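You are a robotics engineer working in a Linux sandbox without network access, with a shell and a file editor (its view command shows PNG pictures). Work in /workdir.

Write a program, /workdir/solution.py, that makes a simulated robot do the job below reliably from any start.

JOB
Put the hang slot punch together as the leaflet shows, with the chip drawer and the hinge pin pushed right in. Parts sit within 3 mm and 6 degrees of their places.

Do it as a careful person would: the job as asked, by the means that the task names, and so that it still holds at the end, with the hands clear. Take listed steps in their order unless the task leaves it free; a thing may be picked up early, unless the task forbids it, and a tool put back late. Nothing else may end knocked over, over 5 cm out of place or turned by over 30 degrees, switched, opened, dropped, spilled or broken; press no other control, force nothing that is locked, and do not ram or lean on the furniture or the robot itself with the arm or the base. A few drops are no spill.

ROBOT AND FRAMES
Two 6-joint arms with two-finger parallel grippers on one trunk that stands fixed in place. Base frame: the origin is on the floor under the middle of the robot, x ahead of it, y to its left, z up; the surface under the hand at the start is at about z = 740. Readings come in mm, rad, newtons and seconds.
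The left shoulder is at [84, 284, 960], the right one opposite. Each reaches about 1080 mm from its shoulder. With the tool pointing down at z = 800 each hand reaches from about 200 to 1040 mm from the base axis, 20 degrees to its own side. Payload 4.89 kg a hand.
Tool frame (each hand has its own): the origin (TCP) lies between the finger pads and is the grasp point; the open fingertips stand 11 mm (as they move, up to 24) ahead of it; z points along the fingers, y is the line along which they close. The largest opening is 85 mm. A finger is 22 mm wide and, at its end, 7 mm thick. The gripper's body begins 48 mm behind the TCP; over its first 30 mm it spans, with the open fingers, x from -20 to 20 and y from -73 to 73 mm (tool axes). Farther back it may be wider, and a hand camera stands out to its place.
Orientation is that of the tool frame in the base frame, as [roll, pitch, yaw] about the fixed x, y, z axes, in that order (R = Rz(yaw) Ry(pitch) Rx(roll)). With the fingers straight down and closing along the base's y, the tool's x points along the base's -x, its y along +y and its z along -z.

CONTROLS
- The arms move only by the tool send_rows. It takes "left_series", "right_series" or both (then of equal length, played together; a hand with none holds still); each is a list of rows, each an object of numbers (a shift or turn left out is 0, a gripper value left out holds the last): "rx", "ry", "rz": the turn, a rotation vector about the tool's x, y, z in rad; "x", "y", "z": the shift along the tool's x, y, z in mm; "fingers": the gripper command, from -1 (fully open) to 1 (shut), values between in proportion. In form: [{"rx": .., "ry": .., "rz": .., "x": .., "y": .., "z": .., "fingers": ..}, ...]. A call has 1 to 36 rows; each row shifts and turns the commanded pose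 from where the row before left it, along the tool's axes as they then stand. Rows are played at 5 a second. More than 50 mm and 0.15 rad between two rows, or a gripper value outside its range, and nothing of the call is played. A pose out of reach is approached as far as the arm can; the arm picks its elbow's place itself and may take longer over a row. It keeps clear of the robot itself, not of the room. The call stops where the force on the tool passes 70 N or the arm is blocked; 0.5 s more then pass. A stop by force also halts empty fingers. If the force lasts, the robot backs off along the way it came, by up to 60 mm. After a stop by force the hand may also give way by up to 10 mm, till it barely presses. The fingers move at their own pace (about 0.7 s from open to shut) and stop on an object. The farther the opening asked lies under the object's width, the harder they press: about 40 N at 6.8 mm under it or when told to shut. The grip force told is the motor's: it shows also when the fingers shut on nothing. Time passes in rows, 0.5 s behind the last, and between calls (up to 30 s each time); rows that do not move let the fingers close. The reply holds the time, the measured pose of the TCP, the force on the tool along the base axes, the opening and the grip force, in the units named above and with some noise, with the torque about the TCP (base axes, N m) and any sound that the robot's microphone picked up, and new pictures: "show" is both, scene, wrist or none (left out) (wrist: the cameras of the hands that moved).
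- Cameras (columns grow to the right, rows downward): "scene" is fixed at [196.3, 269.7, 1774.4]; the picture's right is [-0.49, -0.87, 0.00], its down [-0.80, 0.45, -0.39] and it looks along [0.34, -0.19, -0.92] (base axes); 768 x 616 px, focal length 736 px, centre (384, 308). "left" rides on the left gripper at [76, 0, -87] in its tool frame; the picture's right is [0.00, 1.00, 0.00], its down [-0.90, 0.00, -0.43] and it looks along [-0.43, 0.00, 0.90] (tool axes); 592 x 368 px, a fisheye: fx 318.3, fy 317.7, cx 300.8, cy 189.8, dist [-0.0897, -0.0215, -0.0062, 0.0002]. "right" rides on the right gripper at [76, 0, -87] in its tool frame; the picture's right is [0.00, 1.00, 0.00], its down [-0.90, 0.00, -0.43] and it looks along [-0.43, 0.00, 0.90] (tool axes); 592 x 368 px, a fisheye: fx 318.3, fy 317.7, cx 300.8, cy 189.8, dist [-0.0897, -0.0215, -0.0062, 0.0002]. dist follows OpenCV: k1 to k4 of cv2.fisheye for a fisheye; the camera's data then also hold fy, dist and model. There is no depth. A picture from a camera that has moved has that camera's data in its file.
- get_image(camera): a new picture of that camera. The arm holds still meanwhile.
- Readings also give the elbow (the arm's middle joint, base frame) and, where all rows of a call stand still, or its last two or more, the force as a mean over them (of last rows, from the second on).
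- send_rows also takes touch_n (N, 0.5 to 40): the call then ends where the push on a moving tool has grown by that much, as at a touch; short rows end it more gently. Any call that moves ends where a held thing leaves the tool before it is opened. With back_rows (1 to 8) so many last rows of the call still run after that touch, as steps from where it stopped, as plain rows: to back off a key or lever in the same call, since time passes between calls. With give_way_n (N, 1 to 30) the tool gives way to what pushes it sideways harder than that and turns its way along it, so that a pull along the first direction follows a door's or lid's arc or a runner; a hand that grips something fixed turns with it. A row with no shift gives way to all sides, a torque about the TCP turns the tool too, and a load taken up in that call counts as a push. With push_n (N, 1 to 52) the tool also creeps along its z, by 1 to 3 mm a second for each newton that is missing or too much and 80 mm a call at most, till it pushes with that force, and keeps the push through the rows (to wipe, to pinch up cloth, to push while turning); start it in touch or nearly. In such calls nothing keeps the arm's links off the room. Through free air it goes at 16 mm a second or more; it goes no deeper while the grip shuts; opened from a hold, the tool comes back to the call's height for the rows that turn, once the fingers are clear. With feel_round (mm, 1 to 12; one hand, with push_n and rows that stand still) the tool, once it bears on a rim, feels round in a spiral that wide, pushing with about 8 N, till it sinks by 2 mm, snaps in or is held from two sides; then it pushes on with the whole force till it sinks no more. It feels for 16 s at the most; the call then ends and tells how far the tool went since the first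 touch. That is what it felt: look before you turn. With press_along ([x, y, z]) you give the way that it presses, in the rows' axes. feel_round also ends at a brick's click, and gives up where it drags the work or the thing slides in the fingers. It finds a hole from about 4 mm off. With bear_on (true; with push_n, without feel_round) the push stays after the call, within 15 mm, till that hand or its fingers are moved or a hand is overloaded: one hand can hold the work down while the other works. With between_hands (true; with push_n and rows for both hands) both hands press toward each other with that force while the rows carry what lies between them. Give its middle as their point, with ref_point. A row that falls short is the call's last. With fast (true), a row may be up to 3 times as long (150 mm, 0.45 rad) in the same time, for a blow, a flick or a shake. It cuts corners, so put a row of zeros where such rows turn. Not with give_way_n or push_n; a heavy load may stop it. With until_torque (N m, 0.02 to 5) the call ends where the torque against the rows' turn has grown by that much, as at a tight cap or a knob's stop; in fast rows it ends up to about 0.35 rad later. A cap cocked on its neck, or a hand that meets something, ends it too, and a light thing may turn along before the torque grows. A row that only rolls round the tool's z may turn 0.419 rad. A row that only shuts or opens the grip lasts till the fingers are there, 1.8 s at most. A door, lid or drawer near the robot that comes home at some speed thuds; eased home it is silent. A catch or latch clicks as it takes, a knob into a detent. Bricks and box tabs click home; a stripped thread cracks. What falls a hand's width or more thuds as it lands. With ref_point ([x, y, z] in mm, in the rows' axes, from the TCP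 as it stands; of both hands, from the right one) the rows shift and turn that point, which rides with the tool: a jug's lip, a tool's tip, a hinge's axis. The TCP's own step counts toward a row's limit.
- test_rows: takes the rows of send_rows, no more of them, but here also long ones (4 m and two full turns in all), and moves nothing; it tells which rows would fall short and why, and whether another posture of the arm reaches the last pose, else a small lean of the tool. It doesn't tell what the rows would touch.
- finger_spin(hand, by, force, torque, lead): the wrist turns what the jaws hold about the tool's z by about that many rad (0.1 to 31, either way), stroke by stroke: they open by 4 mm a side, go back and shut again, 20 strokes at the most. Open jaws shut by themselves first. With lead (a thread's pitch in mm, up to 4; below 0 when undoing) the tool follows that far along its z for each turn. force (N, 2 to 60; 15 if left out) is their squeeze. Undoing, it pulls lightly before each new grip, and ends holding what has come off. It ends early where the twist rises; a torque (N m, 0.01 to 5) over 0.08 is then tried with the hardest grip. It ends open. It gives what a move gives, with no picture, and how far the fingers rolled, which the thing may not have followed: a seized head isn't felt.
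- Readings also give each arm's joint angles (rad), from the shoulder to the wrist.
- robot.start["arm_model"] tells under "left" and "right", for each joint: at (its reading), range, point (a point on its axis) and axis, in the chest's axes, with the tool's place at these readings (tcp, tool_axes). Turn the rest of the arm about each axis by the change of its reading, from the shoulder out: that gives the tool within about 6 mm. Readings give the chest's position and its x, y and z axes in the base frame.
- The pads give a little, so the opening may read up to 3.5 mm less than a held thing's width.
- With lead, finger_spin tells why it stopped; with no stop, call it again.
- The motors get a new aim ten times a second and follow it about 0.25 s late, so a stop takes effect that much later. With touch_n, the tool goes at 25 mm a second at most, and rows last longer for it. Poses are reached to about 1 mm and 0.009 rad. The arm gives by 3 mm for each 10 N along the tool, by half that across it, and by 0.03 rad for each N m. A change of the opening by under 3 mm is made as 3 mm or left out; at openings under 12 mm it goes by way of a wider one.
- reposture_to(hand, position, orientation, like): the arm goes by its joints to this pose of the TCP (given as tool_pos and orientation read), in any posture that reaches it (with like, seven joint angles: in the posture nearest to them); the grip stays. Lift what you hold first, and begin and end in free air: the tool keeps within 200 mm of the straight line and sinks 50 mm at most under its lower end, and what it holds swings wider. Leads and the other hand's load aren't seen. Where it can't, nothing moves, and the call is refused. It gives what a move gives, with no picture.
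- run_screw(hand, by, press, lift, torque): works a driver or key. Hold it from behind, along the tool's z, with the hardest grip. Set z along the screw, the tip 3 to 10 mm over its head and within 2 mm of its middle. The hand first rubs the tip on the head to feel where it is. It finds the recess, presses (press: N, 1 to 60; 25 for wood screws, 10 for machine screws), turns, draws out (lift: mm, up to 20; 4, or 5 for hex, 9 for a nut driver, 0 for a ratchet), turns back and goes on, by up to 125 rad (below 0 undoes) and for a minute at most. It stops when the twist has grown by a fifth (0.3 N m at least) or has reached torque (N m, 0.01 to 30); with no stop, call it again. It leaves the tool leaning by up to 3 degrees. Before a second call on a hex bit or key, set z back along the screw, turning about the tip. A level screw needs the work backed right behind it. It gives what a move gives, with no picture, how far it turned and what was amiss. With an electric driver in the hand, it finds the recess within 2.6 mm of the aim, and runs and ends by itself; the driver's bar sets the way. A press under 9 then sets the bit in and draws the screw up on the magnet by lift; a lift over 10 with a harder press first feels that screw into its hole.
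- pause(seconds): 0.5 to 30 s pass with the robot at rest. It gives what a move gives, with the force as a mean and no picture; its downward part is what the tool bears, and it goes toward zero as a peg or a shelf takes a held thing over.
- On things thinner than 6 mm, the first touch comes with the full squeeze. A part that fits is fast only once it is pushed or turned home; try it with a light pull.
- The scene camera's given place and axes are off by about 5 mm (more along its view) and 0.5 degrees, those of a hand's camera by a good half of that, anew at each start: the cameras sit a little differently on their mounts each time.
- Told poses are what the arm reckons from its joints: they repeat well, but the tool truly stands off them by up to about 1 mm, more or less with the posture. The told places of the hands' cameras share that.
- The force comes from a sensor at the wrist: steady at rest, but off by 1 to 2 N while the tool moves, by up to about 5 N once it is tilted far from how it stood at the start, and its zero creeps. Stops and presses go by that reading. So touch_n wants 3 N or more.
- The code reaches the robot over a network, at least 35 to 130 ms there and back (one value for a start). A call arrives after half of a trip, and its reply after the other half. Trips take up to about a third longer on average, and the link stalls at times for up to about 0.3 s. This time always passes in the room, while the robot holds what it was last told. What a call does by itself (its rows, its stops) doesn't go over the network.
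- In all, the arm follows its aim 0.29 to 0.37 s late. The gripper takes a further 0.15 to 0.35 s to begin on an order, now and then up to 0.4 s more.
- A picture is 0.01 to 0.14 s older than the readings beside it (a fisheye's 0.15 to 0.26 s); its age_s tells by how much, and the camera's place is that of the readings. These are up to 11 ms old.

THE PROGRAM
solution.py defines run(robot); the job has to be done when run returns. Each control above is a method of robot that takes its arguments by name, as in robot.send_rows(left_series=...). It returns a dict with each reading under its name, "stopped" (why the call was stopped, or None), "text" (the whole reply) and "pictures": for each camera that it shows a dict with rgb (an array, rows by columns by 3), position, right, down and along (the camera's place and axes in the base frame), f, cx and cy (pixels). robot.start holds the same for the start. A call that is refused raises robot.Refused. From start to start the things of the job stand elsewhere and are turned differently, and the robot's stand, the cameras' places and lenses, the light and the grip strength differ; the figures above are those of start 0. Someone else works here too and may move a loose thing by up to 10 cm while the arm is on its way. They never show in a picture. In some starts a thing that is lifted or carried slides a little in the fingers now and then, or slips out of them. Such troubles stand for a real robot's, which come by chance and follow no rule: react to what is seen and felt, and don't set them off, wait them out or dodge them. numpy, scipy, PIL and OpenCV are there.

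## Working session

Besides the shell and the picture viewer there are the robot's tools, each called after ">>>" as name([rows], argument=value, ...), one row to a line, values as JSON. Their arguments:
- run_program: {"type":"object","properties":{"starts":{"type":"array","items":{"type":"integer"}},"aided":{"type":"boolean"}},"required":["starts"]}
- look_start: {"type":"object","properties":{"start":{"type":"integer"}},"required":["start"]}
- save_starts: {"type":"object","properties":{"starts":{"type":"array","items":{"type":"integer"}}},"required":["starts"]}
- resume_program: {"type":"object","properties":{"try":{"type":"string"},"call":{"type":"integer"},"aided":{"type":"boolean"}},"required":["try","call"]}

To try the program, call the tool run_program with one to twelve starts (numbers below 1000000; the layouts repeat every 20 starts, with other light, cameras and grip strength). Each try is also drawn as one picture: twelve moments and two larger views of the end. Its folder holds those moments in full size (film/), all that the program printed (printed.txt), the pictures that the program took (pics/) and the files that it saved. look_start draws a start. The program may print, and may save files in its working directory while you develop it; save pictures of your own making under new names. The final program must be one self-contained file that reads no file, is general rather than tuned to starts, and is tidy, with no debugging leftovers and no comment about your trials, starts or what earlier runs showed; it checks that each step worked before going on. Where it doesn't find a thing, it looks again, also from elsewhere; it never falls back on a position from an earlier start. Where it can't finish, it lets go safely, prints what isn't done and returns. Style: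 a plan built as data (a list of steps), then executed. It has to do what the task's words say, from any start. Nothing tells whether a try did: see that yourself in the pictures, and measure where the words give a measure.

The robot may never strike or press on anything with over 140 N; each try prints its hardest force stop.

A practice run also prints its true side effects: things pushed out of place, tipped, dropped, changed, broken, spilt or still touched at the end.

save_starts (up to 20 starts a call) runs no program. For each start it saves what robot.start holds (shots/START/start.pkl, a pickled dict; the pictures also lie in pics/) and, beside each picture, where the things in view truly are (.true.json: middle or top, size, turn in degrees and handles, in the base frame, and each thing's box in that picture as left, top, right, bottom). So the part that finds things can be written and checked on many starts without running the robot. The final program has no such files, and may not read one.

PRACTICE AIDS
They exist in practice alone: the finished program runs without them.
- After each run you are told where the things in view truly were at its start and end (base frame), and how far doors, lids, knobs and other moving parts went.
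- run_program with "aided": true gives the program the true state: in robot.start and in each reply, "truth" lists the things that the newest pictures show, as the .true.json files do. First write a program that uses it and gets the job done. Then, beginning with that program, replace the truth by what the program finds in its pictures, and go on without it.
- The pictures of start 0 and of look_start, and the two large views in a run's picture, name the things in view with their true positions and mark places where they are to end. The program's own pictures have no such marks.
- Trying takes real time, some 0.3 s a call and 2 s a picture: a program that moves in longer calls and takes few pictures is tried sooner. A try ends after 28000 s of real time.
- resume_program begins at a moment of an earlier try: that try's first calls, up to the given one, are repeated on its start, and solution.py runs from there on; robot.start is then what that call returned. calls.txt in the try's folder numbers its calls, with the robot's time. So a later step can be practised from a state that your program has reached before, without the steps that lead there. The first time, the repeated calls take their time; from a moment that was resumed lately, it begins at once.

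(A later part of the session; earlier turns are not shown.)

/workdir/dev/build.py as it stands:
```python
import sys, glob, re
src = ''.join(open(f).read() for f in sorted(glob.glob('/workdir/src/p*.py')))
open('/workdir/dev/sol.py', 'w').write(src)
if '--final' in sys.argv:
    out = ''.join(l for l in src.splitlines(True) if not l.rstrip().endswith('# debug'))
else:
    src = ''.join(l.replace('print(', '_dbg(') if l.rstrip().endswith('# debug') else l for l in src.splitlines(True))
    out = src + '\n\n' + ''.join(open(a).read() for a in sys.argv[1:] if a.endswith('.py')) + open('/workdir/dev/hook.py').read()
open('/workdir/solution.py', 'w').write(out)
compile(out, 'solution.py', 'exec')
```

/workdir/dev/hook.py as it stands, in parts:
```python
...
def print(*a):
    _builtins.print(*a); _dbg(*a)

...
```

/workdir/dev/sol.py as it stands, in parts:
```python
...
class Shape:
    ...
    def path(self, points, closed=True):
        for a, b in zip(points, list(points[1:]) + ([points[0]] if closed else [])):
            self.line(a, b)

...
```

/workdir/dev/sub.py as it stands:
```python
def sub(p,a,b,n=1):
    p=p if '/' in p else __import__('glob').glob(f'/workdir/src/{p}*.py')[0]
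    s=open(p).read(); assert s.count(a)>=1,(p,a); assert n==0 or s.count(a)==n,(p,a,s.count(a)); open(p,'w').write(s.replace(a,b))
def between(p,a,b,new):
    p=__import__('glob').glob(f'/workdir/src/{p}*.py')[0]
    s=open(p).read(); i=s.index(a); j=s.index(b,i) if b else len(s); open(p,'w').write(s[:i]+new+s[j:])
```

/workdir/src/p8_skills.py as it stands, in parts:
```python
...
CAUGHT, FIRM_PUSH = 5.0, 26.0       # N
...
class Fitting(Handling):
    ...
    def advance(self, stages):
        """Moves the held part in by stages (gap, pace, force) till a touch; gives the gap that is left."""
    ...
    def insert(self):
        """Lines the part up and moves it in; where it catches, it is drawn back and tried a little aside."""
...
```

```bash
cd /workdir; sed -n 513,532p src/p8_skills.py | cut -c1-170; cat src/p9_plan.py | cut -c1-170; sed -n 1,30p src/p8_skills.py
```

```text
    def press_home(self):
        """Pushes the part's end with the shut fingers. The push grows and fades slowly, so that nothing is jolted."""
        bench, arm, gap, way = self.bench, self.arm, max(0, self.offset()[0]), self.body.T[:3, 1]
        arm.go(shift(-(gap + 18) * way) @ arm.aim)
        self.back_body()
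        bench.travel(arm, self.pusher(gap + 16), opening=0)
        unloaded = arm.force
        arm.move(self.pusher(gap + 4), pace=4, touch_n=15)
        for overshoot in range(6, 30, 3):
            free = arm.move(self.pusher(-overshoot), pace=1.2, touch_n=FIRM_PUSH)
            print('  push', overshoot, ((arm.tool - self.pusher(0))[:3, 3] @ way).round(1), (arm.force - unloaded).round(1), self.watcher.force, self.watcher.tool[:3, 3],
            if not free or (unloaded - arm.force) @ way > FIRM_PUSH:
                break
        arm.go(self.pusher(gap + 16), pace=1.5)
        self.unback_body()
        self.part.put(self.step.seat, None, self.body)
        self.part.fitted = True
        bench.face(arm, apply(self.body.T, self.step.focus), heading(self.body.T) + 40, -5, 200)


# ---------------------------------------------------------------------------------- the plan

@dataclass(frozen=True, eq=False)
class Step:
    """One picture of the leaflet. Poses and points are in the body's frame."""
    kind: Kind
    skill: type
    seat: np.ndarray
    start: float                # the part is lined up this far before its seat
    enough: float               # it is safely in once it is this near its seat
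    focus: tuple                # where it goes in
    nudges: tuple               # where it is tried, one place after the other
    touch: float = 7.0          # the force (N) that tells that it has caught on its way in
    lead: tuple = (0, 0, 0)     # the point of the part that goes in first, in the part's frame

    @property
    def track(self):
        return [(shift(-gap * self.skill.way) @ self.seat, self.skill.play(gap)) for gap in range(0, self.start, 4)]


def nudges(*shifts, lift=0.0):
    """Twice where it is measured to be, then to either side by each of the shifts."""
    return tuple(lift * Z + way for way in (0, 0, *(sign * way for way in shifts for sign in (1, -1))))


PLAN = [
    Step(DRAWER, SlideIn, shift((-20.1, 29.4, 1.5)), 80, 58, (-20.1, -48, 10), nudges(1.2 * X, Z, lift=0.8), 10),
    Step(DIE, LowerIn, shift((POST_X, 0, 20)), 41, 4.5, (-5, 0, 45), nudges(X, Y)),
    Step(GUIDE, LowerIn, shift((POST_X, 0, 24)), 37, 3, (-5, 0, 45), nudges(X, Y)),
    Step(SPRING, LowerIn, shift((POST_X, -POST_Y, 34)), 27, 13, (POST_X, -POST_Y, 50), nudges(1.8 * X)[1:], 4.5),
    Step(SPRING, LowerIn, shift((POST_X, POST_Y, 34)), 27, 13, (POST_X, POST_Y, 50), nudges(1.8 * X)[1:], 4.5),
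    Step(HEAD, LowerIn, shift((POST_X, 0, 50)), 12, 2.2, (-5, 0, 50), nudges(X, Y)),
    Step(LEVER, RockIn, shift((45, 0, 60)), 24, 1.8, (15, 0, 60), nudges(X, 1.5 * Y), 4, (0, -28, -9.6)),
    Step(PIN, SlideIn, shift((45, -BODY_SIDE, 60)), 88, 50, (45, -48, 60), nudges(1.6 * Z, 1.2 * X), 10, (0, 76, 0)),
]
ATTEMPTS = 7
SETBACKS = (Trouble, IndexError, ValueError)    # the last two come of a search that has nothing to choose from


def persist(name, action, attempts=3):
    """Tries an action till it works; False if it never does."""
    for _ in range(attempts):
        print('==', name)  # debug
        try:
            action()
            return True
        except SETBACKS as trouble:
            print(f'{name}: {trouble}')
    return False


def prepare(bench, finder):
    """Finds mat and body, tunes the hand cameras on the body, and looks the loose parts over."""
    finder.place_mat(bench.robot.start['pictures']['scene'])
    finder.find_body()
    for arm in bench.arms:
        bench.park(bench.other(arm))
        bench.calibrate(arm)
    finder.survey(SWEEPS[0])


def clear_hands(bench):
    for arm in bench.arms:
        persist(f'clearing the {arm.name} hand', lambda: bench.park(arm))


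def assemble(fittings):
    """Carries out the first step that is open, again and again, till none is or that one has failed too often."""
    while True:
        earlier = list(itertools.takewhile(lambda fitting: fitting.done, fittings))
        if len(earlier) == len(fittings) or fittings[len(earlier)].failures == ATTEMPTS:
            return
        fitting = fittings[len(earlier)]
        print('==', fitting.part.name)  # debug
        try:
            if fitting.drawn_back:
                for under in earlier:
                    if under.part.kind is earlier[-1].part.kind:
                        under.check_again()
                fitting.drawn_back = False
            fitting.attempt()
        except SETBACKS as trouble:
            print(f'{fitting.part.name}: {trouble}')
            fitting.failures += 1
            fitting.recover()
            clear_hands(fitting.bench)


def look_over(fittings):
    """Pressing the pin home may ease the drawer out, and the other way round. They are looked at in turn."""
    drawer, pin = fittings[0], fittings[-1]
    for fitting in (drawer, pin, drawer):
        if not (drawer.done and pin.done) or persist(f'last look at the {fitting.part.name}', fitting.check_again, 1):
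            return
        assemble(fittings)


def run(robot):
    bench = Bench(robot, [Part(step.kind, step.track) for step in PLAN])
    finder = Finder(bench)
    fittings = [step.skill(bench, finder, step, part) for step, part in zip(PLAN, bench.parts)]
    if persist('looking round', lambda: prepare(bench, finder)):
        assemble(fittings)
        look_over(fittings)
    clear_hands(bench)
    not_done = [fitting.part.name for fitting in fittings if not fitting.done]
    print('Not done: ' + ', '.join(not_done) if not_done else 'The punch is put together.')
# ------------------------------------------------------------------------------ handling parts

HOVER = 42.0            # how far short of a part the open fingers wait
PUSH = 34.0             # how far a part is pushed that cannot be gripped where it lies
STEEPEST = 58           # the most that a hand leans from straight down


class Handling:
    """Picks one part up, and sets it down at a free place in the stance in which it is best picked up."""

    def __init__(self, bench, finder, part):
        self.bench, self.finder, self.part = bench, finder, part
        self.arm, self.grasp, self.closed, self.failed = None, None, False, []

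    @property
    def holding(self):
        return self.closed and abs(self.arm.opening - self.grasp.hold.width + 1) < 3.5

    @property
    def in_hand(self):
        return self.part.parent.T @ self.part.T

    def check_hold(self):
        if not self.holding:
            raise Trouble(f'the {self.part.name} has slipped out of the fingers')

    def tilt_cost(self, hold, tool):
        """The cost of a grip for setting the part down: how far the hand would have to lean."""
        lean = angle(tool[:3, 2], -self.part.kind.stances[0].pose[2, :3])
        return hold.cost / 3 + lean / 6 + 2 * max(0, lean - 45)
```

```bash
cd /workdir; ls runs | tail -30; grep -h "gap .*STOP" runs/*29*/debug.txt runs/*27*/debug.txt 2>/dev/null | head -60
```

```text
027_start221
027_start222
027_start223
028_start224
028_start225
028_start226
028_start227
028_start228
028_start229
028_start230
028_start231
028_start232
028_start233
028_start234
028_start235
029_start231
029_start236
029_start237
029_start238
029_start239
029_start240
029_start241
029_start242
029_start243
029_start251
029_start271
029_start291
030_start231
031_start231
032_start231
[134]   gap 2.5 force [0.1 0.5 0.3] [0.4 1.4 0.9] STOP
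[301]   gap -0.5 force [-0.4 -0.2  1.7] [ 0.4 -1.2  0.3] STOP
[133]   gap 1.7 force [0.1 0.3 0.9] [-0.3  0.  -0.6] STOP
[223]   gap 5.4 force [-1.7 -0.8  3.8] [ 0.1 -0.4 -0.3] STOP
[254]   gap -0.5 force [ 0.3  0.2 -0.9] [-0.2  0.1 -0.3] STOP
[154]   gap 1.9 force [-0.4  0.   1. ] [-0.2  0.4 -0.7] STOP
[212]   gap 2.4 force [-0.3  0.1  1.3] [0.  0.6 2.1] STOP
[131]   gap 2.3 force [ 0.3 -0.1  1.2] [ 0.3 -0.3 -0.5] STOP
[161]   gap -0.2 force [-0.2  0.7  0.1] [ 0.3 -0.5 -0.4] STOP
[286]   gap -0.1 force [-0.5  0.2  1. ] [0.7 1.3 0.4] STOP
[131]   gap 2.3 force [ 0.1 -0.2  1. ] [-0.1 -0.8  0.4] STOP
[276]   gap -0.1 force [-0.6 -0.8 -1.3] [ 0.4 -0.5  0. ] STOP
[138]   gap 2.3 force [1.  0.3 0.6] [-1.3  0.4  0.7] STOP
[319]   gap 1.2 force [ 0.9 -0.6  1.7] [1.8 0.2 1.6] STOP
[150]   gap 36.3 force [ 0.2 -0.3  1.6] [ 0.1 -1.1 -0.5] STOP
[156]   gap 36.2 force [ 0.3 -0.2  1.4] [ 0.  -0.9 -0.7] STOP
[168]   gap 34.9 force [0.  0.2 1.3] [ 1.1 -1.4 -2. ] STOP
[176]   gap 1.4 force [ 0.4 -0.5  1.6] [-0.3 -1.1 -2. ] STOP
[261]   gap 2.6 force [-0.7  0.   1.5] [-0.3 -1.3 -0.2] STOP
[350]   gap -0.1 force [0.3 0.4 1.1] [ 0.  -1.7  0.5] STOP
[146]   gap 1.7 force [ 0.2 -0.3  0.7] [ 1.1 -0.3  0.7] STOP
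[294]   gap -0.0 force [ 0.8 -0.5  1.5] [ 1.8 -0.8 -0.3] STOP
[137]   gap 2.6 force [0.5 0.9 0.3] [-0.2  0.3 -0.1] STOP
[223]   gap 19.1 force [-0.2 -0.1 -0.1] [0.  0.3 0.1] STOP
[230]   gap 4.1 force [0.1 0.5 1.4] [ 0.   0.  -0.1] STOP
[325]   gap 75.1 force [ 0.  -1.9 -1.4] [-0.5  0.4 -0.8] STOP
[129]   gap 3.0 force [-0.3  0.3  2. ] [-1.5  0.8 -0.7] STOP
[158]   gap -0.2 force [ 0.  -0.1  1. ] [-0.9  0.9 -0.9] STOP
[241]   gap 5.4 force [ 1.5 -0.3  1.4] [-0.7 -0.5 -1.7] STOP
[138]   gap 0.9 force [-0.3  0.   0.6] [ 1.2  2.7 -3.2] STOP
[264]   gap 5.1 force [0.4 0.4 1.5] [ 1.7  2.  -3.4] STOP
[98]   gap 2.5 force [0.2 0.  1.4] [-0.3 -0.9  0.2] STOP
[295]   gap -0.1 force [-0.6  0.1  1.2] [0.  0.2 0.1] STOP
[388]   gap 76.9 force [-0.1  0.9  2.6] [0.6 0.3 0.3] STOP
[130]   gap 2.2 force [ 0.3 -0.2  0.5] [ 0.4 -1.   0.1] STOP
[239]   gap 2.3 force [0.1 0.8 0.5] [-1.1 -0.1 -0.9] STOP
[564]   gap -0.1 force [-1.1  0.7  1.2] [ 0.1 -0.4  0.3] STOP
[248]   gap 2.6 force [ 0.4 -0.8  1.5] [-0.9  0.9  0.1] STOP
[636]   gap 1.2 force [-2.5  0.4  1.5] [ 0.1 -0.4 -0.3] STOP
[215]   gap 3.7 force [ 0.2 -0.1  0.3] [-1.3  0.3 -0.9] STOP
[795]   gap -0.9 force [-0.9  0.2 -0.3] [ 0.9 -1.1  0.4] STOP
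[331]   gap 1.8 force [-0.2 -0.7  0. ] [1.8 0.6 0.8] STOP
[623]   gap -0.4 force [-0.4  0.2 -4.4] [2.3 0.6 0.7] STOP
[254]   gap 2.4 force [0.5 0.3 0.1] [-1.1  0.5 -0.1] STOP
[344]   gap 3.2 force [ 0.3 -0.3 -0.1] [-0.9  0.7  0.2] STOP
[352]   gap 2.7 force [ 0.2 -0.2 -0.3] [-0.8  0.4  0. ] STOP
[468]   gap -0.7 force [0.  0.6 0.8] [-1.   1.1 -0.4] STOP
[498]   gap 0.7 force [-0.6  1.5 -1.5] [1.1 0.6 0.2] STOP
[205]   gap 2.8 force [ 0.3 -0.3  0.9] [-0.3 -0.5 -0.1] STOP
[477]   gap 6.4 force [-0.3 -0.7 -0.1] [ 0.   0.3 -0.8] STOP
[241]   gap 1.4 force [ 0.1 -0.9 -0.1] [-0.4 -0.2 -2. ] STOP
[582]   gap -0.4 force [ 0.4 -0.3  1. ] [-0.2 -0.2 -0.9] STOP
[1120]   gap -0.1 force [-0.3 -0.2  0.9] [ 1.  -0.1 -0.4] STOP
[203]   gap 2.4 force [0.2 0.2 1.7] [ 0.7 -0.6 -1.3] STOP
[627]   gap 0.2 force [-0.2 -1.5 -0.1] [-0.4  0.3  0.7] STOP
[129]   gap 3.0 force [-0.3  0.3  2. ] [-1.5  0.8 -0.7] STOP
[158]   gap -0.2 force [ 0.  -0.1  1. ] [-0.9  0.9 -0.9] STOP
[241]   gap 5.4 force [ 1.5 -0.3  1.4] [-0.7 -0.5 -1.7] STOP
```

```bash
cd /workdir; cat > tmp/gaps.py <<'E'
import glob,re,sys
for f in sorted(glob.glob('runs/02[3-9]*/debug.txt')+glob.glob('runs/03[0-2]*/debug.txt')):
    cur=None; seq=[]
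    out=[]
    for l in open(f):
        m=re.search(r'== (.*)',l)
        if m:
            if seq: out.append((cur,seq))
            cur=m.group(1).strip(); seq=[]
        m=re.search(r'gap (\S+) force \[(.*?)\] \[(.*?)\] (\w+)',l)
        if m and cur and ('drawer' in cur or 'pin' in cur):
            fy=float(m.group(2).split()[1])
            seq.append(f"{m.group(1)}({fy:.0f}){'S' if m.group(4)=='STOP' else ''}")
    if seq: out.append((cur,seq))
    for c,s in out:
        if any('S' in x for x in s) or len(s)!=3: print(f.split('/')[1],c,' '.join(s))
E
python3 tmp/gaps.py; grep -n "CAUGHT\b" src/*.py | head -3; grep -n "def move" -A42 src/p4_arm.py | cut -c1-150
```

```text
027_start221 hinge pin 80.1(1) 73.9(-9) 79.7(0) 70.9(0) 7.2(-2)
029_start242 chip drawer 71.5(-0) 66.0(-9) 71.5(-1) 63.0(-1) 8.4(-1)
029_start251 hinge pin 79.7(-2) 75.1(-2)S 78.8(-0) 70.7(0) 12.8(-2)
src/p8_skills.py:217:CAUGHT, FIRM_PUSH = 5.0, 26.0       # N
src/p8_skills.py:344:            if not free or (unloaded - arm.force) @ way > CAUGHT:
133:    def move(self, *targets, pace=40.0, opening=None, **options):
134-        """Moves through the targets. False if a touch or anything else ended it early."""
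135-        poses = self.route(targets, pace)
136-        poses.append(poses[-1])
137-        for first in range(0, len(poses) - 1, 36):
138-            leg = poses[first:first + 37]
139-            rows = rows_along(leg)
140-            if opening is not None:
141-                rows[0]['fingers'] = 1 - 2 * min(opening, WIDEST) / WIDEST
142-            stopped = self.send(rows, **options)
143-            if stopped:
144-                self.aim = self.nearest_on(leg)
145-                return False
146-            self.aim = leg[-1]
147-        return True
148-
149-    def nearest_on(self, poses):
150-        """Where on a path the arm stands, or its own pose if it has left the path."""
151-        at, best = self.tool[:3, 3], (2.0, self.tool)
152-        for A, B in zip(poses, poses[1:]):
153-            step = B[:3, 3] - A[:3, 3]
154-            s = np.clip((at - A[:3, 3]) @ step / (step @ step + 1e-9), 0, 1)
155-            T = A @ from_twist(s * to_twist(inv(A) @ B))
156-            best = min(best, (apart(T, self.tool, 60), T), key=lambda c: c[0])
157-        return best[1]
158-
159-    def go(self, *targets, **options):
160-        """A move through free air, which has to arrive."""
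161-        for _ in range(3):
162-            if not self.move(*targets, **options):
163-                raise Trouble(f'the {self.name} arm was stopped: {self.readings["stopped"]}')
164-            if apart(self.aim, self.tool, 100) < 3:
165-                return
166-            if norm(self.force) > 9:
167-                raise Trouble(f'the {self.name} hand has met something')
168-            self.aim, targets = self.tool, targets[-1:]
169-        raise Trouble(f'the {self.name} arm falls short')
170-
171-    def settle(self, target, point, across=np.zeros(3)):
172-        """Works the joints' play out, so that `point` (tool frame) is true across the given direction."""
173-        self.go(target)
174-        for tolerance in (0.4, 0.6):
175-            miss = apply(target, point) - apply(self.tool, point)
```

```bash
cd /workdir; ls runs | wc -l; ls runs/029_start231; cat runs/028_start231/printed.txt; cat > tmp/gaps.py <<'E'
import glob,re,sys
for f in sorted(glob.glob('runs/0[12]*/debug.txt')+glob.glob('runs/03[0-2]*/debug.txt')):
    cur=None; seq=[]
    out=[]
    for l in open(f):
        m=re.search(r'== (.*)',l)
        if m:
            if seq: out.append((cur,seq))
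            cur=m.group(1).strip(); seq=[]
        m=re.search(r'gap (\S+) force \[(.*?)\] \[(.*?)\] (\w+)',l)
        if m and cur and ('drawer' in cur or 'pin' in cur):
            fy=float(m.group(2).split()[1])
            seq.append(f"{m.group(1)}({fy:.0f}){'S' if m.group(4)=='STOP' else ''}")
    if seq: out.append((cur,seq))
    for c,s in out:
        if any('S' in x for x in s) or len(s)!=3: print(f.split('/')[1],c,' '.join(s))
E
python3 tmp/gaps.py | cut -c1-200 | tail -40
```

```text
185
calls.txt
debug.txt
film
film.png
log.pkl
pics
printed.txt
solution.py
chip drawer: the chip drawer has moved
chip drawer: the chip drawer does not sit in its place
The punch is put together.
010_start27 chip drawer 76.9(1)S
015_start112 chip drawer 71.1(1) 64.8(-6) 60.3(-0)S 71.8(0) 62.3(0) 7.2(0)
020_start171 chip drawer 70.8(-2) 66.3(-1)S 71.2(-1) 63.0(-1) 8.9(-1)
021_start172 chip drawer 71.4(-0) 64.7(-8) 61.0(-1)S 71.0(1) 63.6(-2) 5.7(-0)
021_start178 chip drawer 71.4(0) 65.0(-6) 59.8(0)S 70.4(1) 63.7(0) 6.0(1)
021_start180 hinge pin 78.5(-0) 74.3(-8) 39.9(0)S
022_start188 chip drawer 71.6(-1) 66.4(-2)S 71.2(-1) 62.9(-0) 7.5(-1)
022_start190 chip drawer 71.0(-1) 66.1(-8) 71.1(-1) 62.9(-1) 7.8(-2)
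022_start191 hinge pin 79.3(-0) 73.4(-8) 78.6(0) 72.5(-2) 11.9(-1)
027_start221 hinge pin 80.1(1) 73.9(-9) 79.7(0) 70.9(0) 7.2(-2)
029_start242 chip drawer 71.5(-0) 66.0(-9) 71.5(-1) 63.0(-1) 8.4(-1)
029_start251 hinge pin 79.7(-2) 75.1(-2)S 78.8(-0) 70.7(0) 12.8(-2)
```

```bash
cd /workdir; cp -r src src_old10; sed -n 212,221p src/p8_skills.py; python3 - <<'E'
import sys; sys.path.insert(0,'dev')
from sub import sub
sub('p8','''        return self.advance([(step.start - 9, 3, step.touch), (step.start - 17, 1.0, step.touch), (short, 2.2, 16)])
''','''        gap = self.advance([(step.start - 9, 3, step.touch), (step.start - 17, 1.0, step.touch), (short, 2.2, 16)])
        return gap if gap < short + 2 else gap + BODY_GIVE
''')
sub('p8','''CAUGHT, FIRM_PUSH = 5.0, 26.0       # N
''','''CAUGHT, FIRM_PUSH = 5.0, 26.0       # N
BODY_GIVE = 10.0                    # how far the backed body may yield to a part that has caught on it
''')
E
sed -n 212,222p src/p8_skills.py
```

```text
            self.let_go()


# ------------------------------------------------------------------------------ fitting parts

CAUGHT, FIRM_PUSH = 5.0, 26.0       # N
WATCHER_SLACK = (1.5, 1.5, 1.5, 0.003, 0.003, 0.003)
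LOOSE_PLAY = (5, 5, 5, 0.1, 0.1, 0.1)


            self.let_go()


# ------------------------------------------------------------------------------ fitting parts

CAUGHT, FIRM_PUSH = 5.0, 26.0       # N
BODY_GIVE = 10.0                    # how far the backed body may yield to a part that has caught on it
WATCHER_SLACK = (1.5, 1.5, 1.5, 0.003, 0.003, 0.003)
LOOSE_PLAY = (5, 5, 5, 0.1, 0.1, 0.1)
```

```bash
cd /workdir; export OMP_NUM_THREADS=1 OPENBLAS_NUM_THREADS=1; python3 - <<'E'
import sys; sys.path.insert(0,'dev')
from sub import sub
sub('p8','gap if gap < short + 2 else','gap if gap < short + 3 else')
E
python3 dev/build.py --final; python3 dev/names.py; diff solution.py dev/final_028.py; wc solution.py; grep -n -i "debug\|start [0-9]\|trial" solution.py | head; cp solution.py dev/final_033.py
```

```text
undefined set()
attrs never set {'uniform', 'normal', 'Refused', 'send_rows', 'test_rows', 'stride_tricks', 'get_image', 'default_rng', 'sliding_window_view', 'equations'}
unused set() attrs unread set()
long lines []
1734d1733
< BODY_GIVE = 10.0                    # how far the backed body may yield to a part that has caught on it
2017,2018c2016
<         gap = self.advance([(step.start - 9, 3, step.touch), (step.start - 17, 1.0, step.touch), (short, 2.2, 16)])
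<         return gap if gap < short + 3 else gap + BODY_GIVE
---
>         return self.advance([(step.start - 9, 3, step.touch), (step.start - 17, 1.0, step.touch), (short, 2.2, 16)])
  2147  12923 104315 solution.py
```

>>> run_program(starts=[300,301,302,303,304,305,306,307,308,309,310,311], aided=false)

```text
start 300: the program ran to its end; ended at 707 s after 364 calls; force stops 0; side effects: none; picture: runs/033_start300/film.png
truly, at the start (base frame, mm): chip drawer middle [408.0, -100.0, 754.0], turned 89.0 degrees; die plate middle [444.0, 254.0, 756.0], turned -90.0 degrees; guide block middle [558.0, 254.0, 757.0], turned -90.0 degrees; return spring middle [511.0, 394.0, 754.0], turned 81.0 degrees; return spring middle [643.0, 236.0, 754.0], turned -48.0 degrees; punch head middle [551.0, 519.0, 748.0], turned 13.0 degrees; slot punch lever middle [652.0, -14.0, 753.0], turned 109.0 degrees; hinge pin middle [408.0, -216.0, 751.0], turned -80.0 degrees; slot punch body middle [574.0, 84.0, 781.0], turned -90.0 degrees; grey work mat middle [532.0, 84.0, 755.0], turned -90.0 degrees
truly, at the end (base frame, mm): chip drawer middle [556.0, 80.0, 756.0], turned -91.0 degrees; die plate middle [566.0, 92.0, 768.0], turned -91.0 degrees; guide block middle [571.0, 92.0, 775.0], turned -91.0 degrees; return spring middle [580.0, 109.0, 788.0], turned 70.0 degrees; punch head middle [575.0, 92.0, 791.0], turned -91.0 degrees; slot punch lever middle [575.0, 92.0, 808.0], turned -91.0 degrees; hinge pin middle [621.0, 85.0, 806.0], turned -91.0 degrees
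The punch is put together.

start 301: the program ran to its end; ended at 747 s after 369 calls; force stops 0; side effects: none; picture: runs/033_start301/film.png
truly, at the start (base frame, mm): chip drawer middle [319.0, -259.0, 754.0], turned 151.0 degrees; die plate middle [394.0, 154.0, 756.0], turned -90.0 degrees; guide block middle [508.0, 154.0, 757.0], turned -90.0 degrees; return spring middle [348.0, 336.0, 754.0], turned 14.0 degrees; return spring middle [550.0, 311.0, 754.0], turned -172.0 degrees; punch head middle [574.0, 194.0, 754.0], turned -175.0 degrees; slot punch lever middle [374.0, 4.0, 753.0], turned 118.0 degrees; hinge pin middle [513.0, -337.0, 751.0], turned -106.0 degrees; slot punch body middle [524.0, -16.0, 781.0], turned -90.0 degrees; grey work mat middle [482.0, -16.0, 755.0], turned -90.0 degrees; punch leaflet middle [820.0, 39.0, 873.0], turned -84.0 degrees
truly, at the end (base frame, mm): chip drawer middle [505.0, -25.0, 756.0], turned -91.0 degrees; die plate middle [515.0, -13.0, 768.0], turned -91.0 degrees; guide block middle [520.0, -13.0, 775.0], turned -91.0 degrees; punch head middle [525.0, -13.0, 791.0], turned -91.0 degrees; slot punch lever middle [525.0, -13.0, 808.0], turned -91.0 degrees; hinge pin middle [570.0, -21.0, 806.0], turned -90.0 degrees
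The punch is put together.

start 302: the program ran to its end; ended at 690 s after 345 calls; force stops 0; side effects: none; picture: runs/033_start302/film.png
truly, at the start (base frame, mm): chip drawer middle [491.0, -131.0, 754.0], turned -8.0 degrees; die plate middle [344.0, 154.0, 756.0], turned -90.0 degrees; guide block middle [458.0, 154.0, 757.0], turned -90.0 degrees; return spring middle [284.0, 255.0, 754.0], turned -158.0 degrees; return spring middle [441.0, 84.0, 754.0], turned 32.0 degrees; punch head middle [393.0, 352.0, 754.0], turned -40.0 degrees; slot punch lever middle [325.0, 5.0, 753.0], turned 68.0 degrees; hinge pin middle [328.0, -135.0, 751.0], turned -53.0 degrees; punch leaflet middle [758.0, -101.0, 873.0], turned -79.0 degrees; slot punch body middle [474.0, -16.0, 781.0], turned -90.0 degrees; grey work mat middle [432.0, -16.0, 755.0], turned -90.0 degrees
truly, at the end (base frame, mm): chip drawer middle [455.0, -26.0, 756.0], turned -90.0 degrees; die plate middle [465.0, -13.0, 768.0], turned -90.0 degrees; guide block middle [470.0, -13.0, 775.0], turned -90.0 degrees; return spring middle [478.0, 3.0, 788.0], turned -155.0 degrees; punch head middle [474.0, -14.0, 791.0], turned -90.0 degrees; slot punch lever middle [474.0, -13.0, 808.0], turned -90.0 degrees; hinge pin middle [520.0, -21.0, 806.0], turned -90.0 degrees; slot punch body middle [475.0, -14.0, 781.0], turned -90.0 degrees
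The punch is put together.

start 303: the program ran to its end; ended at 881 s after 435 calls; force stops 0; side effects: none; picture: runs/033_start303/film.png
truly, at the start (base frame, mm): chip drawer middle [481.0, -210.0, 754.0], turned -21.0 degrees; die plate middle [444.0, 154.0, 756.0], turned -90.0 degrees; guide block middle [558.0, 154.0, 757.0], turned -90.0 degrees; return spring middle [482.0, 369.0, 754.0], turned -132.0 degrees; return spring middle [369.0, 50.0, 754.0], turned -98.0 degrees; punch head middle [619.0, 79.0, 754.0], turned -19.0 degrees; slot punch lever middle [650.0, -131.0, 753.0], turned -39.0 degrees; hinge pin middle [549.0, -321.0, 751.0], turned -9.0 degrees; slot punch body middle [574.0, -16.0, 781.0], turned -90.0 degrees; grey work mat middle [532.0, -16.0, 755.0], turned -90.0 degrees; punch leaflet middle [847.0, 45.0, 873.0], turned -87.0 degrees
truly, at the end (base frame, mm): chip drawer middle [556.0, -24.0, 756.0], turned -90.0 degrees; die plate middle [567.0, -12.0, 768.0], turned -90.0 degrees; guide block middle [571.0, -12.0, 775.0], turned -90.0 degrees; return spring middle [580.0, 5.0, 788.0], turned -138.0 degrees; punch head middle [576.0, -12.0, 791.0], turned -90.0 degrees; slot punch lever middle [576.0, -12.0, 808.0], turned -90.0 degrees; hinge pin middle [621.0, -20.0, 806.0], turned -90.0 degrees
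guide block: the left arm was stopped: stopped in row 5 (left hand): the held thing left the tool; the commanded pose is now the measured one
guide block: the left arm was stopped: stopped in row 7 (left hand): the held thing left the tool; the commanded pose is now the measured one
return spring: the left arm was stopped: stopped in row 7 (left hand): the held thing left the tool; the commanded pose is now the measured one
The punch is put together.

start 304: the program ran to its end; ended at 696 s after 356 calls; force stops 0; side effects: none; picture: runs/033_start304/film.png
truly, at the start (base frame, mm): chip drawer middle [336.0, -278.0, 754.0], turned -168.0 degrees; die plate middle [394.0, 154.0, 756.0], turned -90.0 degrees; guide block middle [508.0, 154.0, 757.0], turned -90.0 degrees; return spring middle [434.0, -12.0, 754.0], turned -171.0 degrees; return spring middle [365.0, 85.0, 754.0], turned 9.0 degrees; punch head middle [375.0, 280.0, 754.0], turned 124.0 degrees; slot punch lever middle [313.0, -168.0, 753.0], turned 6.0 degrees; hinge pin middle [553.0, -338.0, 751.0], turned 178.0 degrees; slot punch body middle [524.0, -16.0, 781.0], turned -90.0 degrees; punch leaflet middle [776.0, -82.0, 873.0], turned -92.0 degrees; grey work mat middle [482.0, -16.0, 755.0], turned -90.0 degrees
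truly, at the end (base frame, mm): chip drawer middle [508.0, -22.0, 756.0], turned -90.0 degrees; die plate middle [518.0, -10.0, 768.0], turned -89.0 degrees; guide block middle [522.0, -10.0, 775.0], turned -89.0 degrees; punch head middle [527.0, -10.0, 791.0], turned -90.0 degrees; slot punch lever middle [527.0, -10.0, 808.0], turned -90.0 degrees; hinge pin middle [573.0, -17.0, 806.0], turned -90.0 degrees
The punch is put together.

start 305: the program ran to its end; ended at 745 s after 383 calls; force stops 0; side effects: none; picture: runs/033_start305/film.png
truly, at the start (base frame, mm): chip drawer middle [496.0, -114.0, 754.0], turned -116.0 degrees; die plate middle [494.0, 254.0, 756.0], turned -90.0 degrees; guide block middle [608.0, 254.0, 757.0], turned -90.0 degrees; return spring middle [418.0, 107.0, 754.0], turned -39.0 degrees; return spring middle [683.0, 382.0, 754.0], turned -68.0 degrees; punch head middle [589.0, 492.0, 753.0], turned -66.0 degrees; slot punch lever middle [634.0, -120.0, 761.0], turned 179.0 degrees; hinge pin middle [585.0, -268.0, 751.0], turned 126.0 degrees; slot punch body middle [624.0, 84.0, 781.0], turned -90.0 degrees; grey work mat middle [582.0, 84.0, 755.0], turned -90.0 degrees
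truly, at the end (base frame, mm): chip drawer middle [605.0, 75.0, 756.0], turned -91.0 degrees; die plate middle [616.0, 88.0, 768.0], turned -91.0 degrees; guide block middle [620.0, 88.0, 775.0], turned -91.0 degrees; return spring middle [631.0, 104.0, 788.0], turned -65.0 degrees; punch head middle [625.0, 87.0, 791.0], turned -91.0 degrees; slot punch lever middle [625.0, 87.0, 808.0], turned -91.0 degrees; hinge pin middle [671.0, 80.0, 806.0], turned -91.0 degrees
The punch is put together.

start 306: the program ran to its end; ended at 685 s after 354 calls; force stops 0; side effects: none; picture: runs/033_start306/film.png
truly, at the start (base frame, mm): chip drawer middle [422.0, -22.0, 754.0], turned 96.0 degrees; die plate middle [394.0, 254.0, 756.0], turned -90.0 degrees; guide block middle [508.0, 254.0, 757.0], turned -90.0 degrees; return spring middle [465.0, 256.0, 754.0], turned 8.0 degrees; return spring middle [614.0, 143.0, 754.0], turned -45.0 degrees; punch head middle [309.0, 191.0, 754.0], turned -179.0 degrees; slot punch lever middle [384.0, -332.0, 751.0], turned -76.0 degrees; hinge pin middle [339.0, -111.0, 749.0], turned 176.0 degrees; slot punch body middle [524.0, 84.0, 781.0], turned -90.0 degrees; grey work mat middle [482.0, 84.0, 755.0], turned -90.0 degrees; punch leaflet middle [787.0, 26.0, 873.0], turned -85.0 degrees
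truly, at the end (base frame, mm): chip drawer middle [506.0, 74.0, 756.0], turned -90.0 degrees; die plate middle [517.0, 87.0, 768.0], turned -90.0 degrees; guide block middle [521.0, 87.0, 775.0], turned -90.0 degrees; punch head middle [526.0, 87.0, 791.0], turned -90.0 degrees; slot punch lever middle [526.0, 86.0, 808.0], turned -90.0 degrees; hinge pin middle [572.0, 79.0, 806.0], turned -90.0 degrees
The punch is put together.

start 307: the program ran to its end; ended at 763 s after 381 calls; force stops 0; side effects: none; picture: runs/033_start307/film.png
truly, at the start (base frame, mm): chip drawer middle [532.0, -275.0, 754.0], turned -60.0 degrees; die plate middle [444.0, 204.0, 756.0], turned -90.0 degrees; guide block middle [558.0, 204.0, 757.0], turned -90.0 degrees; return spring middle [671.0, 118.0, 754.0], turned 32.0 degrees; return spring middle [533.0, 323.0, 754.0], turned -61.0 degrees; punch head middle [356.0, 35.0, 752.0], turned 105.0 degrees; slot punch lever middle [444.0, -125.0, 753.0], turned 147.0 degrees; hinge pin middle [473.0, -364.0, 749.0], turned -89.0 degrees; punch leaflet middle [858.0, 119.0, 873.0], turned -98.0 degrees; slot punch body middle [574.0, 34.0, 781.0], turned -90.0 degrees; grey work mat middle [532.0, 34.0, 755.0], turned -90.0 degrees
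truly, at the end (base frame, mm): chip drawer middle [556.0, 27.0, 756.0], turned -91.0 degrees; die plate middle [567.0, 39.0, 768.0], turned -91.0 degrees; guide block middle [571.0, 39.0, 775.0], turned -90.0 degrees; punch head middle [576.0, 39.0, 791.0], turned -91.0 degrees; slot punch lever middle [576.0, 39.0, 808.0], turned -90.0 degrees; hinge pin middle [622.0, 31.0, 806.0], turned -91.0 degrees
hinge pin: the hinge pin has moved
The punch is put together.

start 308: the program ran to its end; ended at 681 s after 360 calls; force stops 0; side effects: none; picture: runs/033_start308/film.png
truly, at the start (base frame, mm): chip drawer middle [394.0, -137.0, 754.0], turned -144.0 degrees; die plate middle [344.0, 154.0, 756.0], turned -90.0 degrees; guide block middle [458.0, 154.0, 757.0], turned -90.0 degrees; return spring middle [264.0, 157.0, 754.0], turned 43.0 degrees; return spring middle [372.0, 3.0, 754.0], turned 100.0 degrees; punch head middle [581.0, 83.0, 754.0], turned -131.0 degrees; slot punch lever middle [563.0, -149.0, 753.0], turned -171.0 degrees; hinge pin middle [391.0, -284.0, 751.0], turned 137.0 degrees; slot punch body middle [474.0, -16.0, 781.0], turned -90.0 degrees; punch leaflet middle [759.0, 1.0, 873.0], turned -95.0 degrees; grey work mat middle [432.0, -16.0, 755.0], turned -90.0 degrees
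truly, at the end (base frame, mm): chip drawer middle [455.0, -24.0, 756.0], turned -91.0 degrees; die plate middle [465.0, -12.0, 768.0], turned -90.0 degrees; guide block middle [469.0, -12.0, 775.0], turned -90.0 degrees; return spring middle [478.0, 5.0, 788.0], turned 32.0 degrees; punch head middle [474.0, -12.0, 791.0], turned -91.0 degrees; slot punch lever middle [474.0, -11.0, 808.0], turned -91.0 degrees; hinge pin middle [520.0, -19.0, 806.0], turned -91.0 degrees; slot punch body middle [475.0, -12.0, 781.0], turned -91.0 degrees
The punch is put together.

start 309: the program ran to its end; ended at 976 s after 493 calls; force stops 0; side effects: none; picture: runs/033_start309/film.png
truly, at the start (base frame, mm): chip drawer middle [332.0, -86.0, 754.0], turned 69.0 degrees; die plate middle [344.0, 204.0, 756.0], turned -90.0 degrees; guide block middle [458.0, 204.0, 757.0], turned -90.0 degrees; return spring middle [381.0, 368.0, 754.0], turned -164.0 degrees; return spring middle [304.0, 292.0, 754.0], turned -117.0 degrees; punch head middle [461.0, 418.0, 754.0], turned -92.0 degrees; slot punch lever middle [457.0, -250.0, 753.0], turned -75.0 degrees; hinge pin middle [289.0, -330.0, 751.0], turned 43.0 degrees; punch leaflet middle [759.0, 18.0, 873.0], turned -96.0 degrees; slot punch body middle [474.0, 34.0, 781.0], turned -90.0 degrees; grey work mat middle [432.0, 34.0, 755.0], turned -90.0 degrees
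truly, at the end (base frame, mm): chip drawer middle [455.0, 26.0, 756.0], turned -90.0 degrees; die plate middle [466.0, 38.0, 768.0], turned -91.0 degrees; guide block middle [470.0, 38.0, 775.0], turned -90.0 degrees; return spring middle [480.0, 55.0, 788.0], turned -119.0 degrees; punch head middle [475.0, 38.0, 791.0], turned -90.0 degrees; slot punch lever middle [474.0, 39.0, 808.0], turned -91.0 degrees; hinge pin middle [520.0, 30.0, 806.0], turned -90.0 degrees; slot punch body middle [476.0, 38.0, 781.0], turned -90.0 degrees
chip drawer: the right arm was stopped: stopped in row 19 (right hand): the held thing left the tool; the commanded pose is now the measured one
die plate: the left arm was stopped: stopped in row 6 (left hand): the held thing left the tool; the commanded pose is now the measured one
punch head: the left arm was stopped: stopped in row 5 (left hand): the held thing left the tool; the commanded pose is now the measured one
slot punch lever: the right arm was stopped: stopped in row 5 (right hand): the held thing left the tool; the commanded pose is now the measured one
hinge pin: the right arm was stopped: stopped in row 22 (right hand): the held thing left the tool; the commanded pose is now the measured one
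The punch is put together.

start 310: the program ran to its end; ended at 759 s after 385 calls; force stops 0; side effects: none; picture: runs/033_start310/film.png
truly, at the start (base frame, mm): chip drawer middle [405.0, -147.0, 754.0], turned -140.0 degrees; die plate middle [444.0, 254.0, 756.0], turned -90.0 degrees; guide block middle [558.0, 254.0, 757.0], turned -90.0 degrees; return spring middle [541.0, 428.0, 754.0], turned 106.0 degrees; return spring middle [576.0, 186.0, 754.0], turned 128.0 degrees; punch head middle [450.0, 387.0, 765.0], turned -79.0 degrees; slot punch lever middle [442.0, -338.0, 750.0], turned 1.0 degrees; hinge pin middle [602.0, -200.0, 751.0], turned -116.0 degrees; punch leaflet middle [867.0, 19.0, 873.0], turned -103.0 degrees; slot punch body middle [574.0, 84.0, 781.0], turned -90.0 degrees; grey work mat middle [532.0, 84.0, 755.0], turned -90.0 degrees
truly, at the end (base frame, mm): chip drawer middle [556.0, 76.0, 756.0], turned -91.0 degrees; die plate middle [566.0, 89.0, 768.0], turned -90.0 degrees; guide block middle [571.0, 89.0, 775.0], turned -90.0 degrees; return spring middle [579.0, 106.0, 788.0], turned 112.0 degrees; punch head middle [576.0, 89.0, 791.0], turned -91.0 degrees; slot punch lever middle [576.0, 89.0, 808.0], turned -91.0 degrees; hinge pin middle [621.0, 81.0, 806.0], turned -90.0 degrees
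return spring: the return spring has moved
The punch is put together.

start 311: the program ran to its end; ended at 818 s after 414 calls; force stops 0; side effects: none; picture: runs/033_start311/film.png
truly, at the start (base frame, mm): chip drawer middle [411.0, -112.0, 754.0], turned 4.0 degrees; die plate middle [444.0, 154.0, 756.0], turned -90.0 degrees; guide block middle [558.0, 154.0, 757.0], turned -90.0 degrees; return spring middle [441.0, 55.0, 754.0], turned 132.0 degrees; return spring middle [532.0, 397.0, 745.0], turned 0.0 degrees; punch head middle [604.0, 280.0, 754.0], turned -104.0 degrees; slot punch lever middle [652.0, 119.0, 753.0], turned 36.0 degrees; hinge pin middle [468.0, -176.0, 751.0], turned 30.0 degrees; slot punch body middle [574.0, -16.0, 781.0], turned -90.0 degrees; grey work mat middle [532.0, -16.0, 755.0], turned -90.0 degrees; punch leaflet middle [832.0, -39.0, 873.0], turned -91.0 degrees
truly, at the end (base frame, mm): chip drawer middle [555.0, -21.0, 756.0], turned -90.0 degrees; die plate middle [566.0, -9.0, 768.0], turned -90.0 degrees; guide block middle [570.0, -9.0, 775.0], turned -90.0 degrees; return spring middle [578.0, 9.0, 788.0], turned 112.0 degrees; punch head middle [575.0, -9.0, 791.0], turned -90.0 degrees; slot punch lever middle [575.0, -9.0, 808.0], turned -90.0 degrees; hinge pin middle [620.0, -16.0, 806.0], turned -90.0 degrees
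return spring: the return spring has moved
The punch is put together.
```

View /workdir/runs/033_start309/film.png

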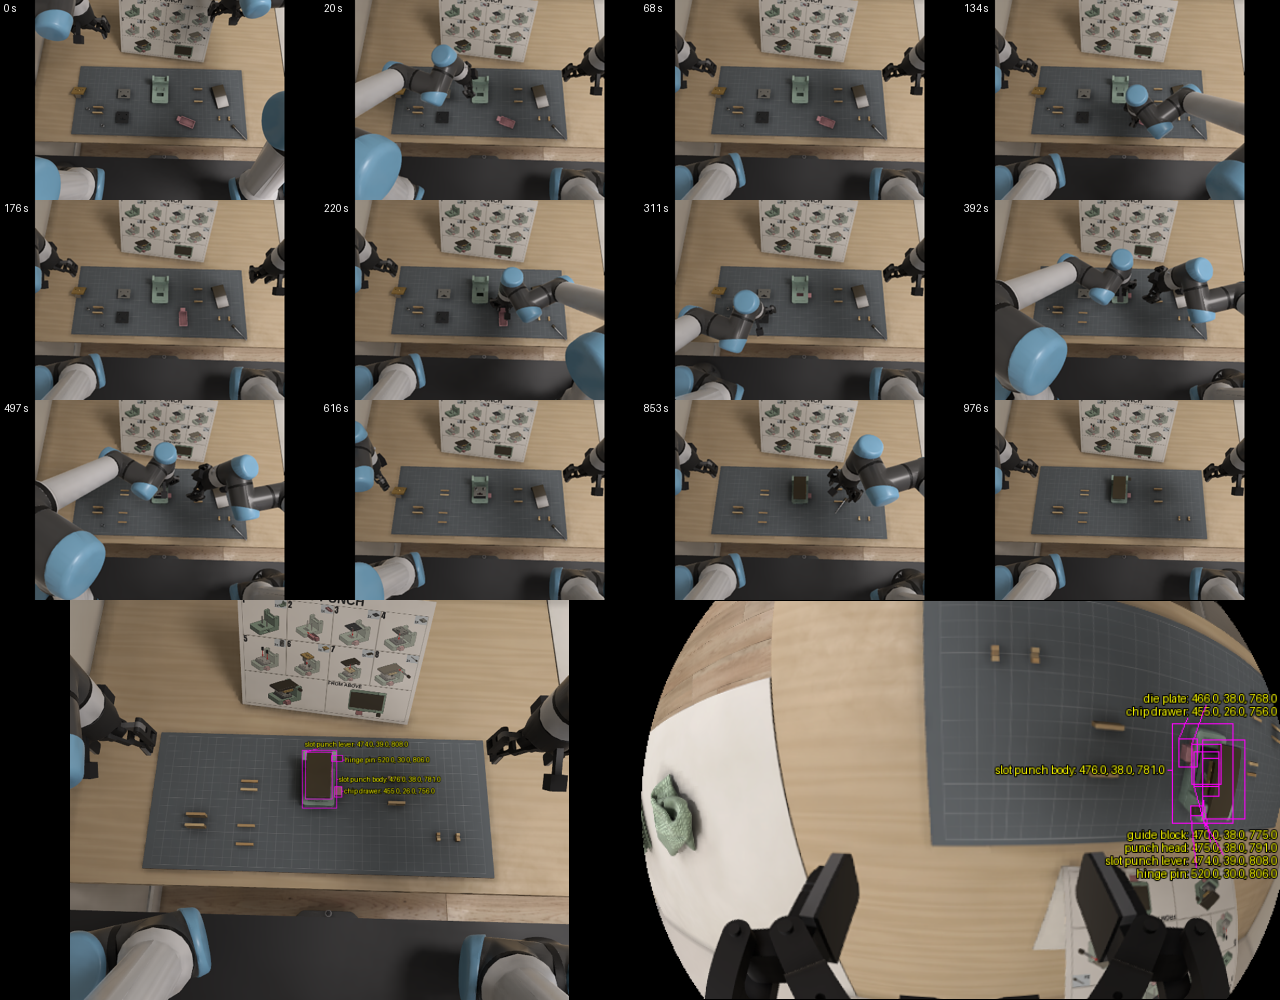

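```bash
cd /workdir; ls runs/033_start309/film; cat dev/check.py | head -40
```

```text
00_0s.png
01_20s.png
02_68s.png
03_134s.png
04_176s.png
05_220s.png
06_311s.png
07_392s.png
08_497s.png
09_616s.png
10_853s.png
11_976s.png
"""check.py RUN : troubles and the true end poses relative to the body, from aided logs"""
import sys,glob,pickle,numpy as np
SEAT={'drawer':(-20,-12,756),'plate':(-10,0,768),'block':(-6,0,775),'head':(-1,0,791),'lever':(-1,0,808),'pin':(45,-7.5,806)}
for d in sorted(glob.glob(f'/workdir/runs/{int(sys.argv[1]):03d}_start*')):
    L=pickle.load(open(d+'/log.pkl','rb')); last={}; springs=[]; F=0
    for n,kw,r in L['calls']:
        T=r.get('truth') or []
        for s in ('left','right'): F=max(F,np.linalg.norm(r.get(s+'_wrist_force',[0])))
        for t in T: last[t['name'].split()[-1]]=t
        sp=[t for t in T if 'spring' in t['name']]
        if len(sp)==2: springs=sp
    b=last['plate']; a=np.radians(b['yaw']+90); R=np.array([[np.cos(a),np.sin(a),0],[-np.sin(a),np.cos(a),0],[0,0,1]])
    o=np.array(b['centre'])*(1,1,0)
    rel=lambda t:R@(np.array(t['centre'])-o)+(-10,0,0)
    print(d[-3:],'F',round(F),' '.join(f"{k}{np.round(rel(last[k])-v).astype(int).tolist()}/{last[k]['tilt']}".replace(' ','') for k,v in SEAT.items()),[t['centre'][2] for t in springs])
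```

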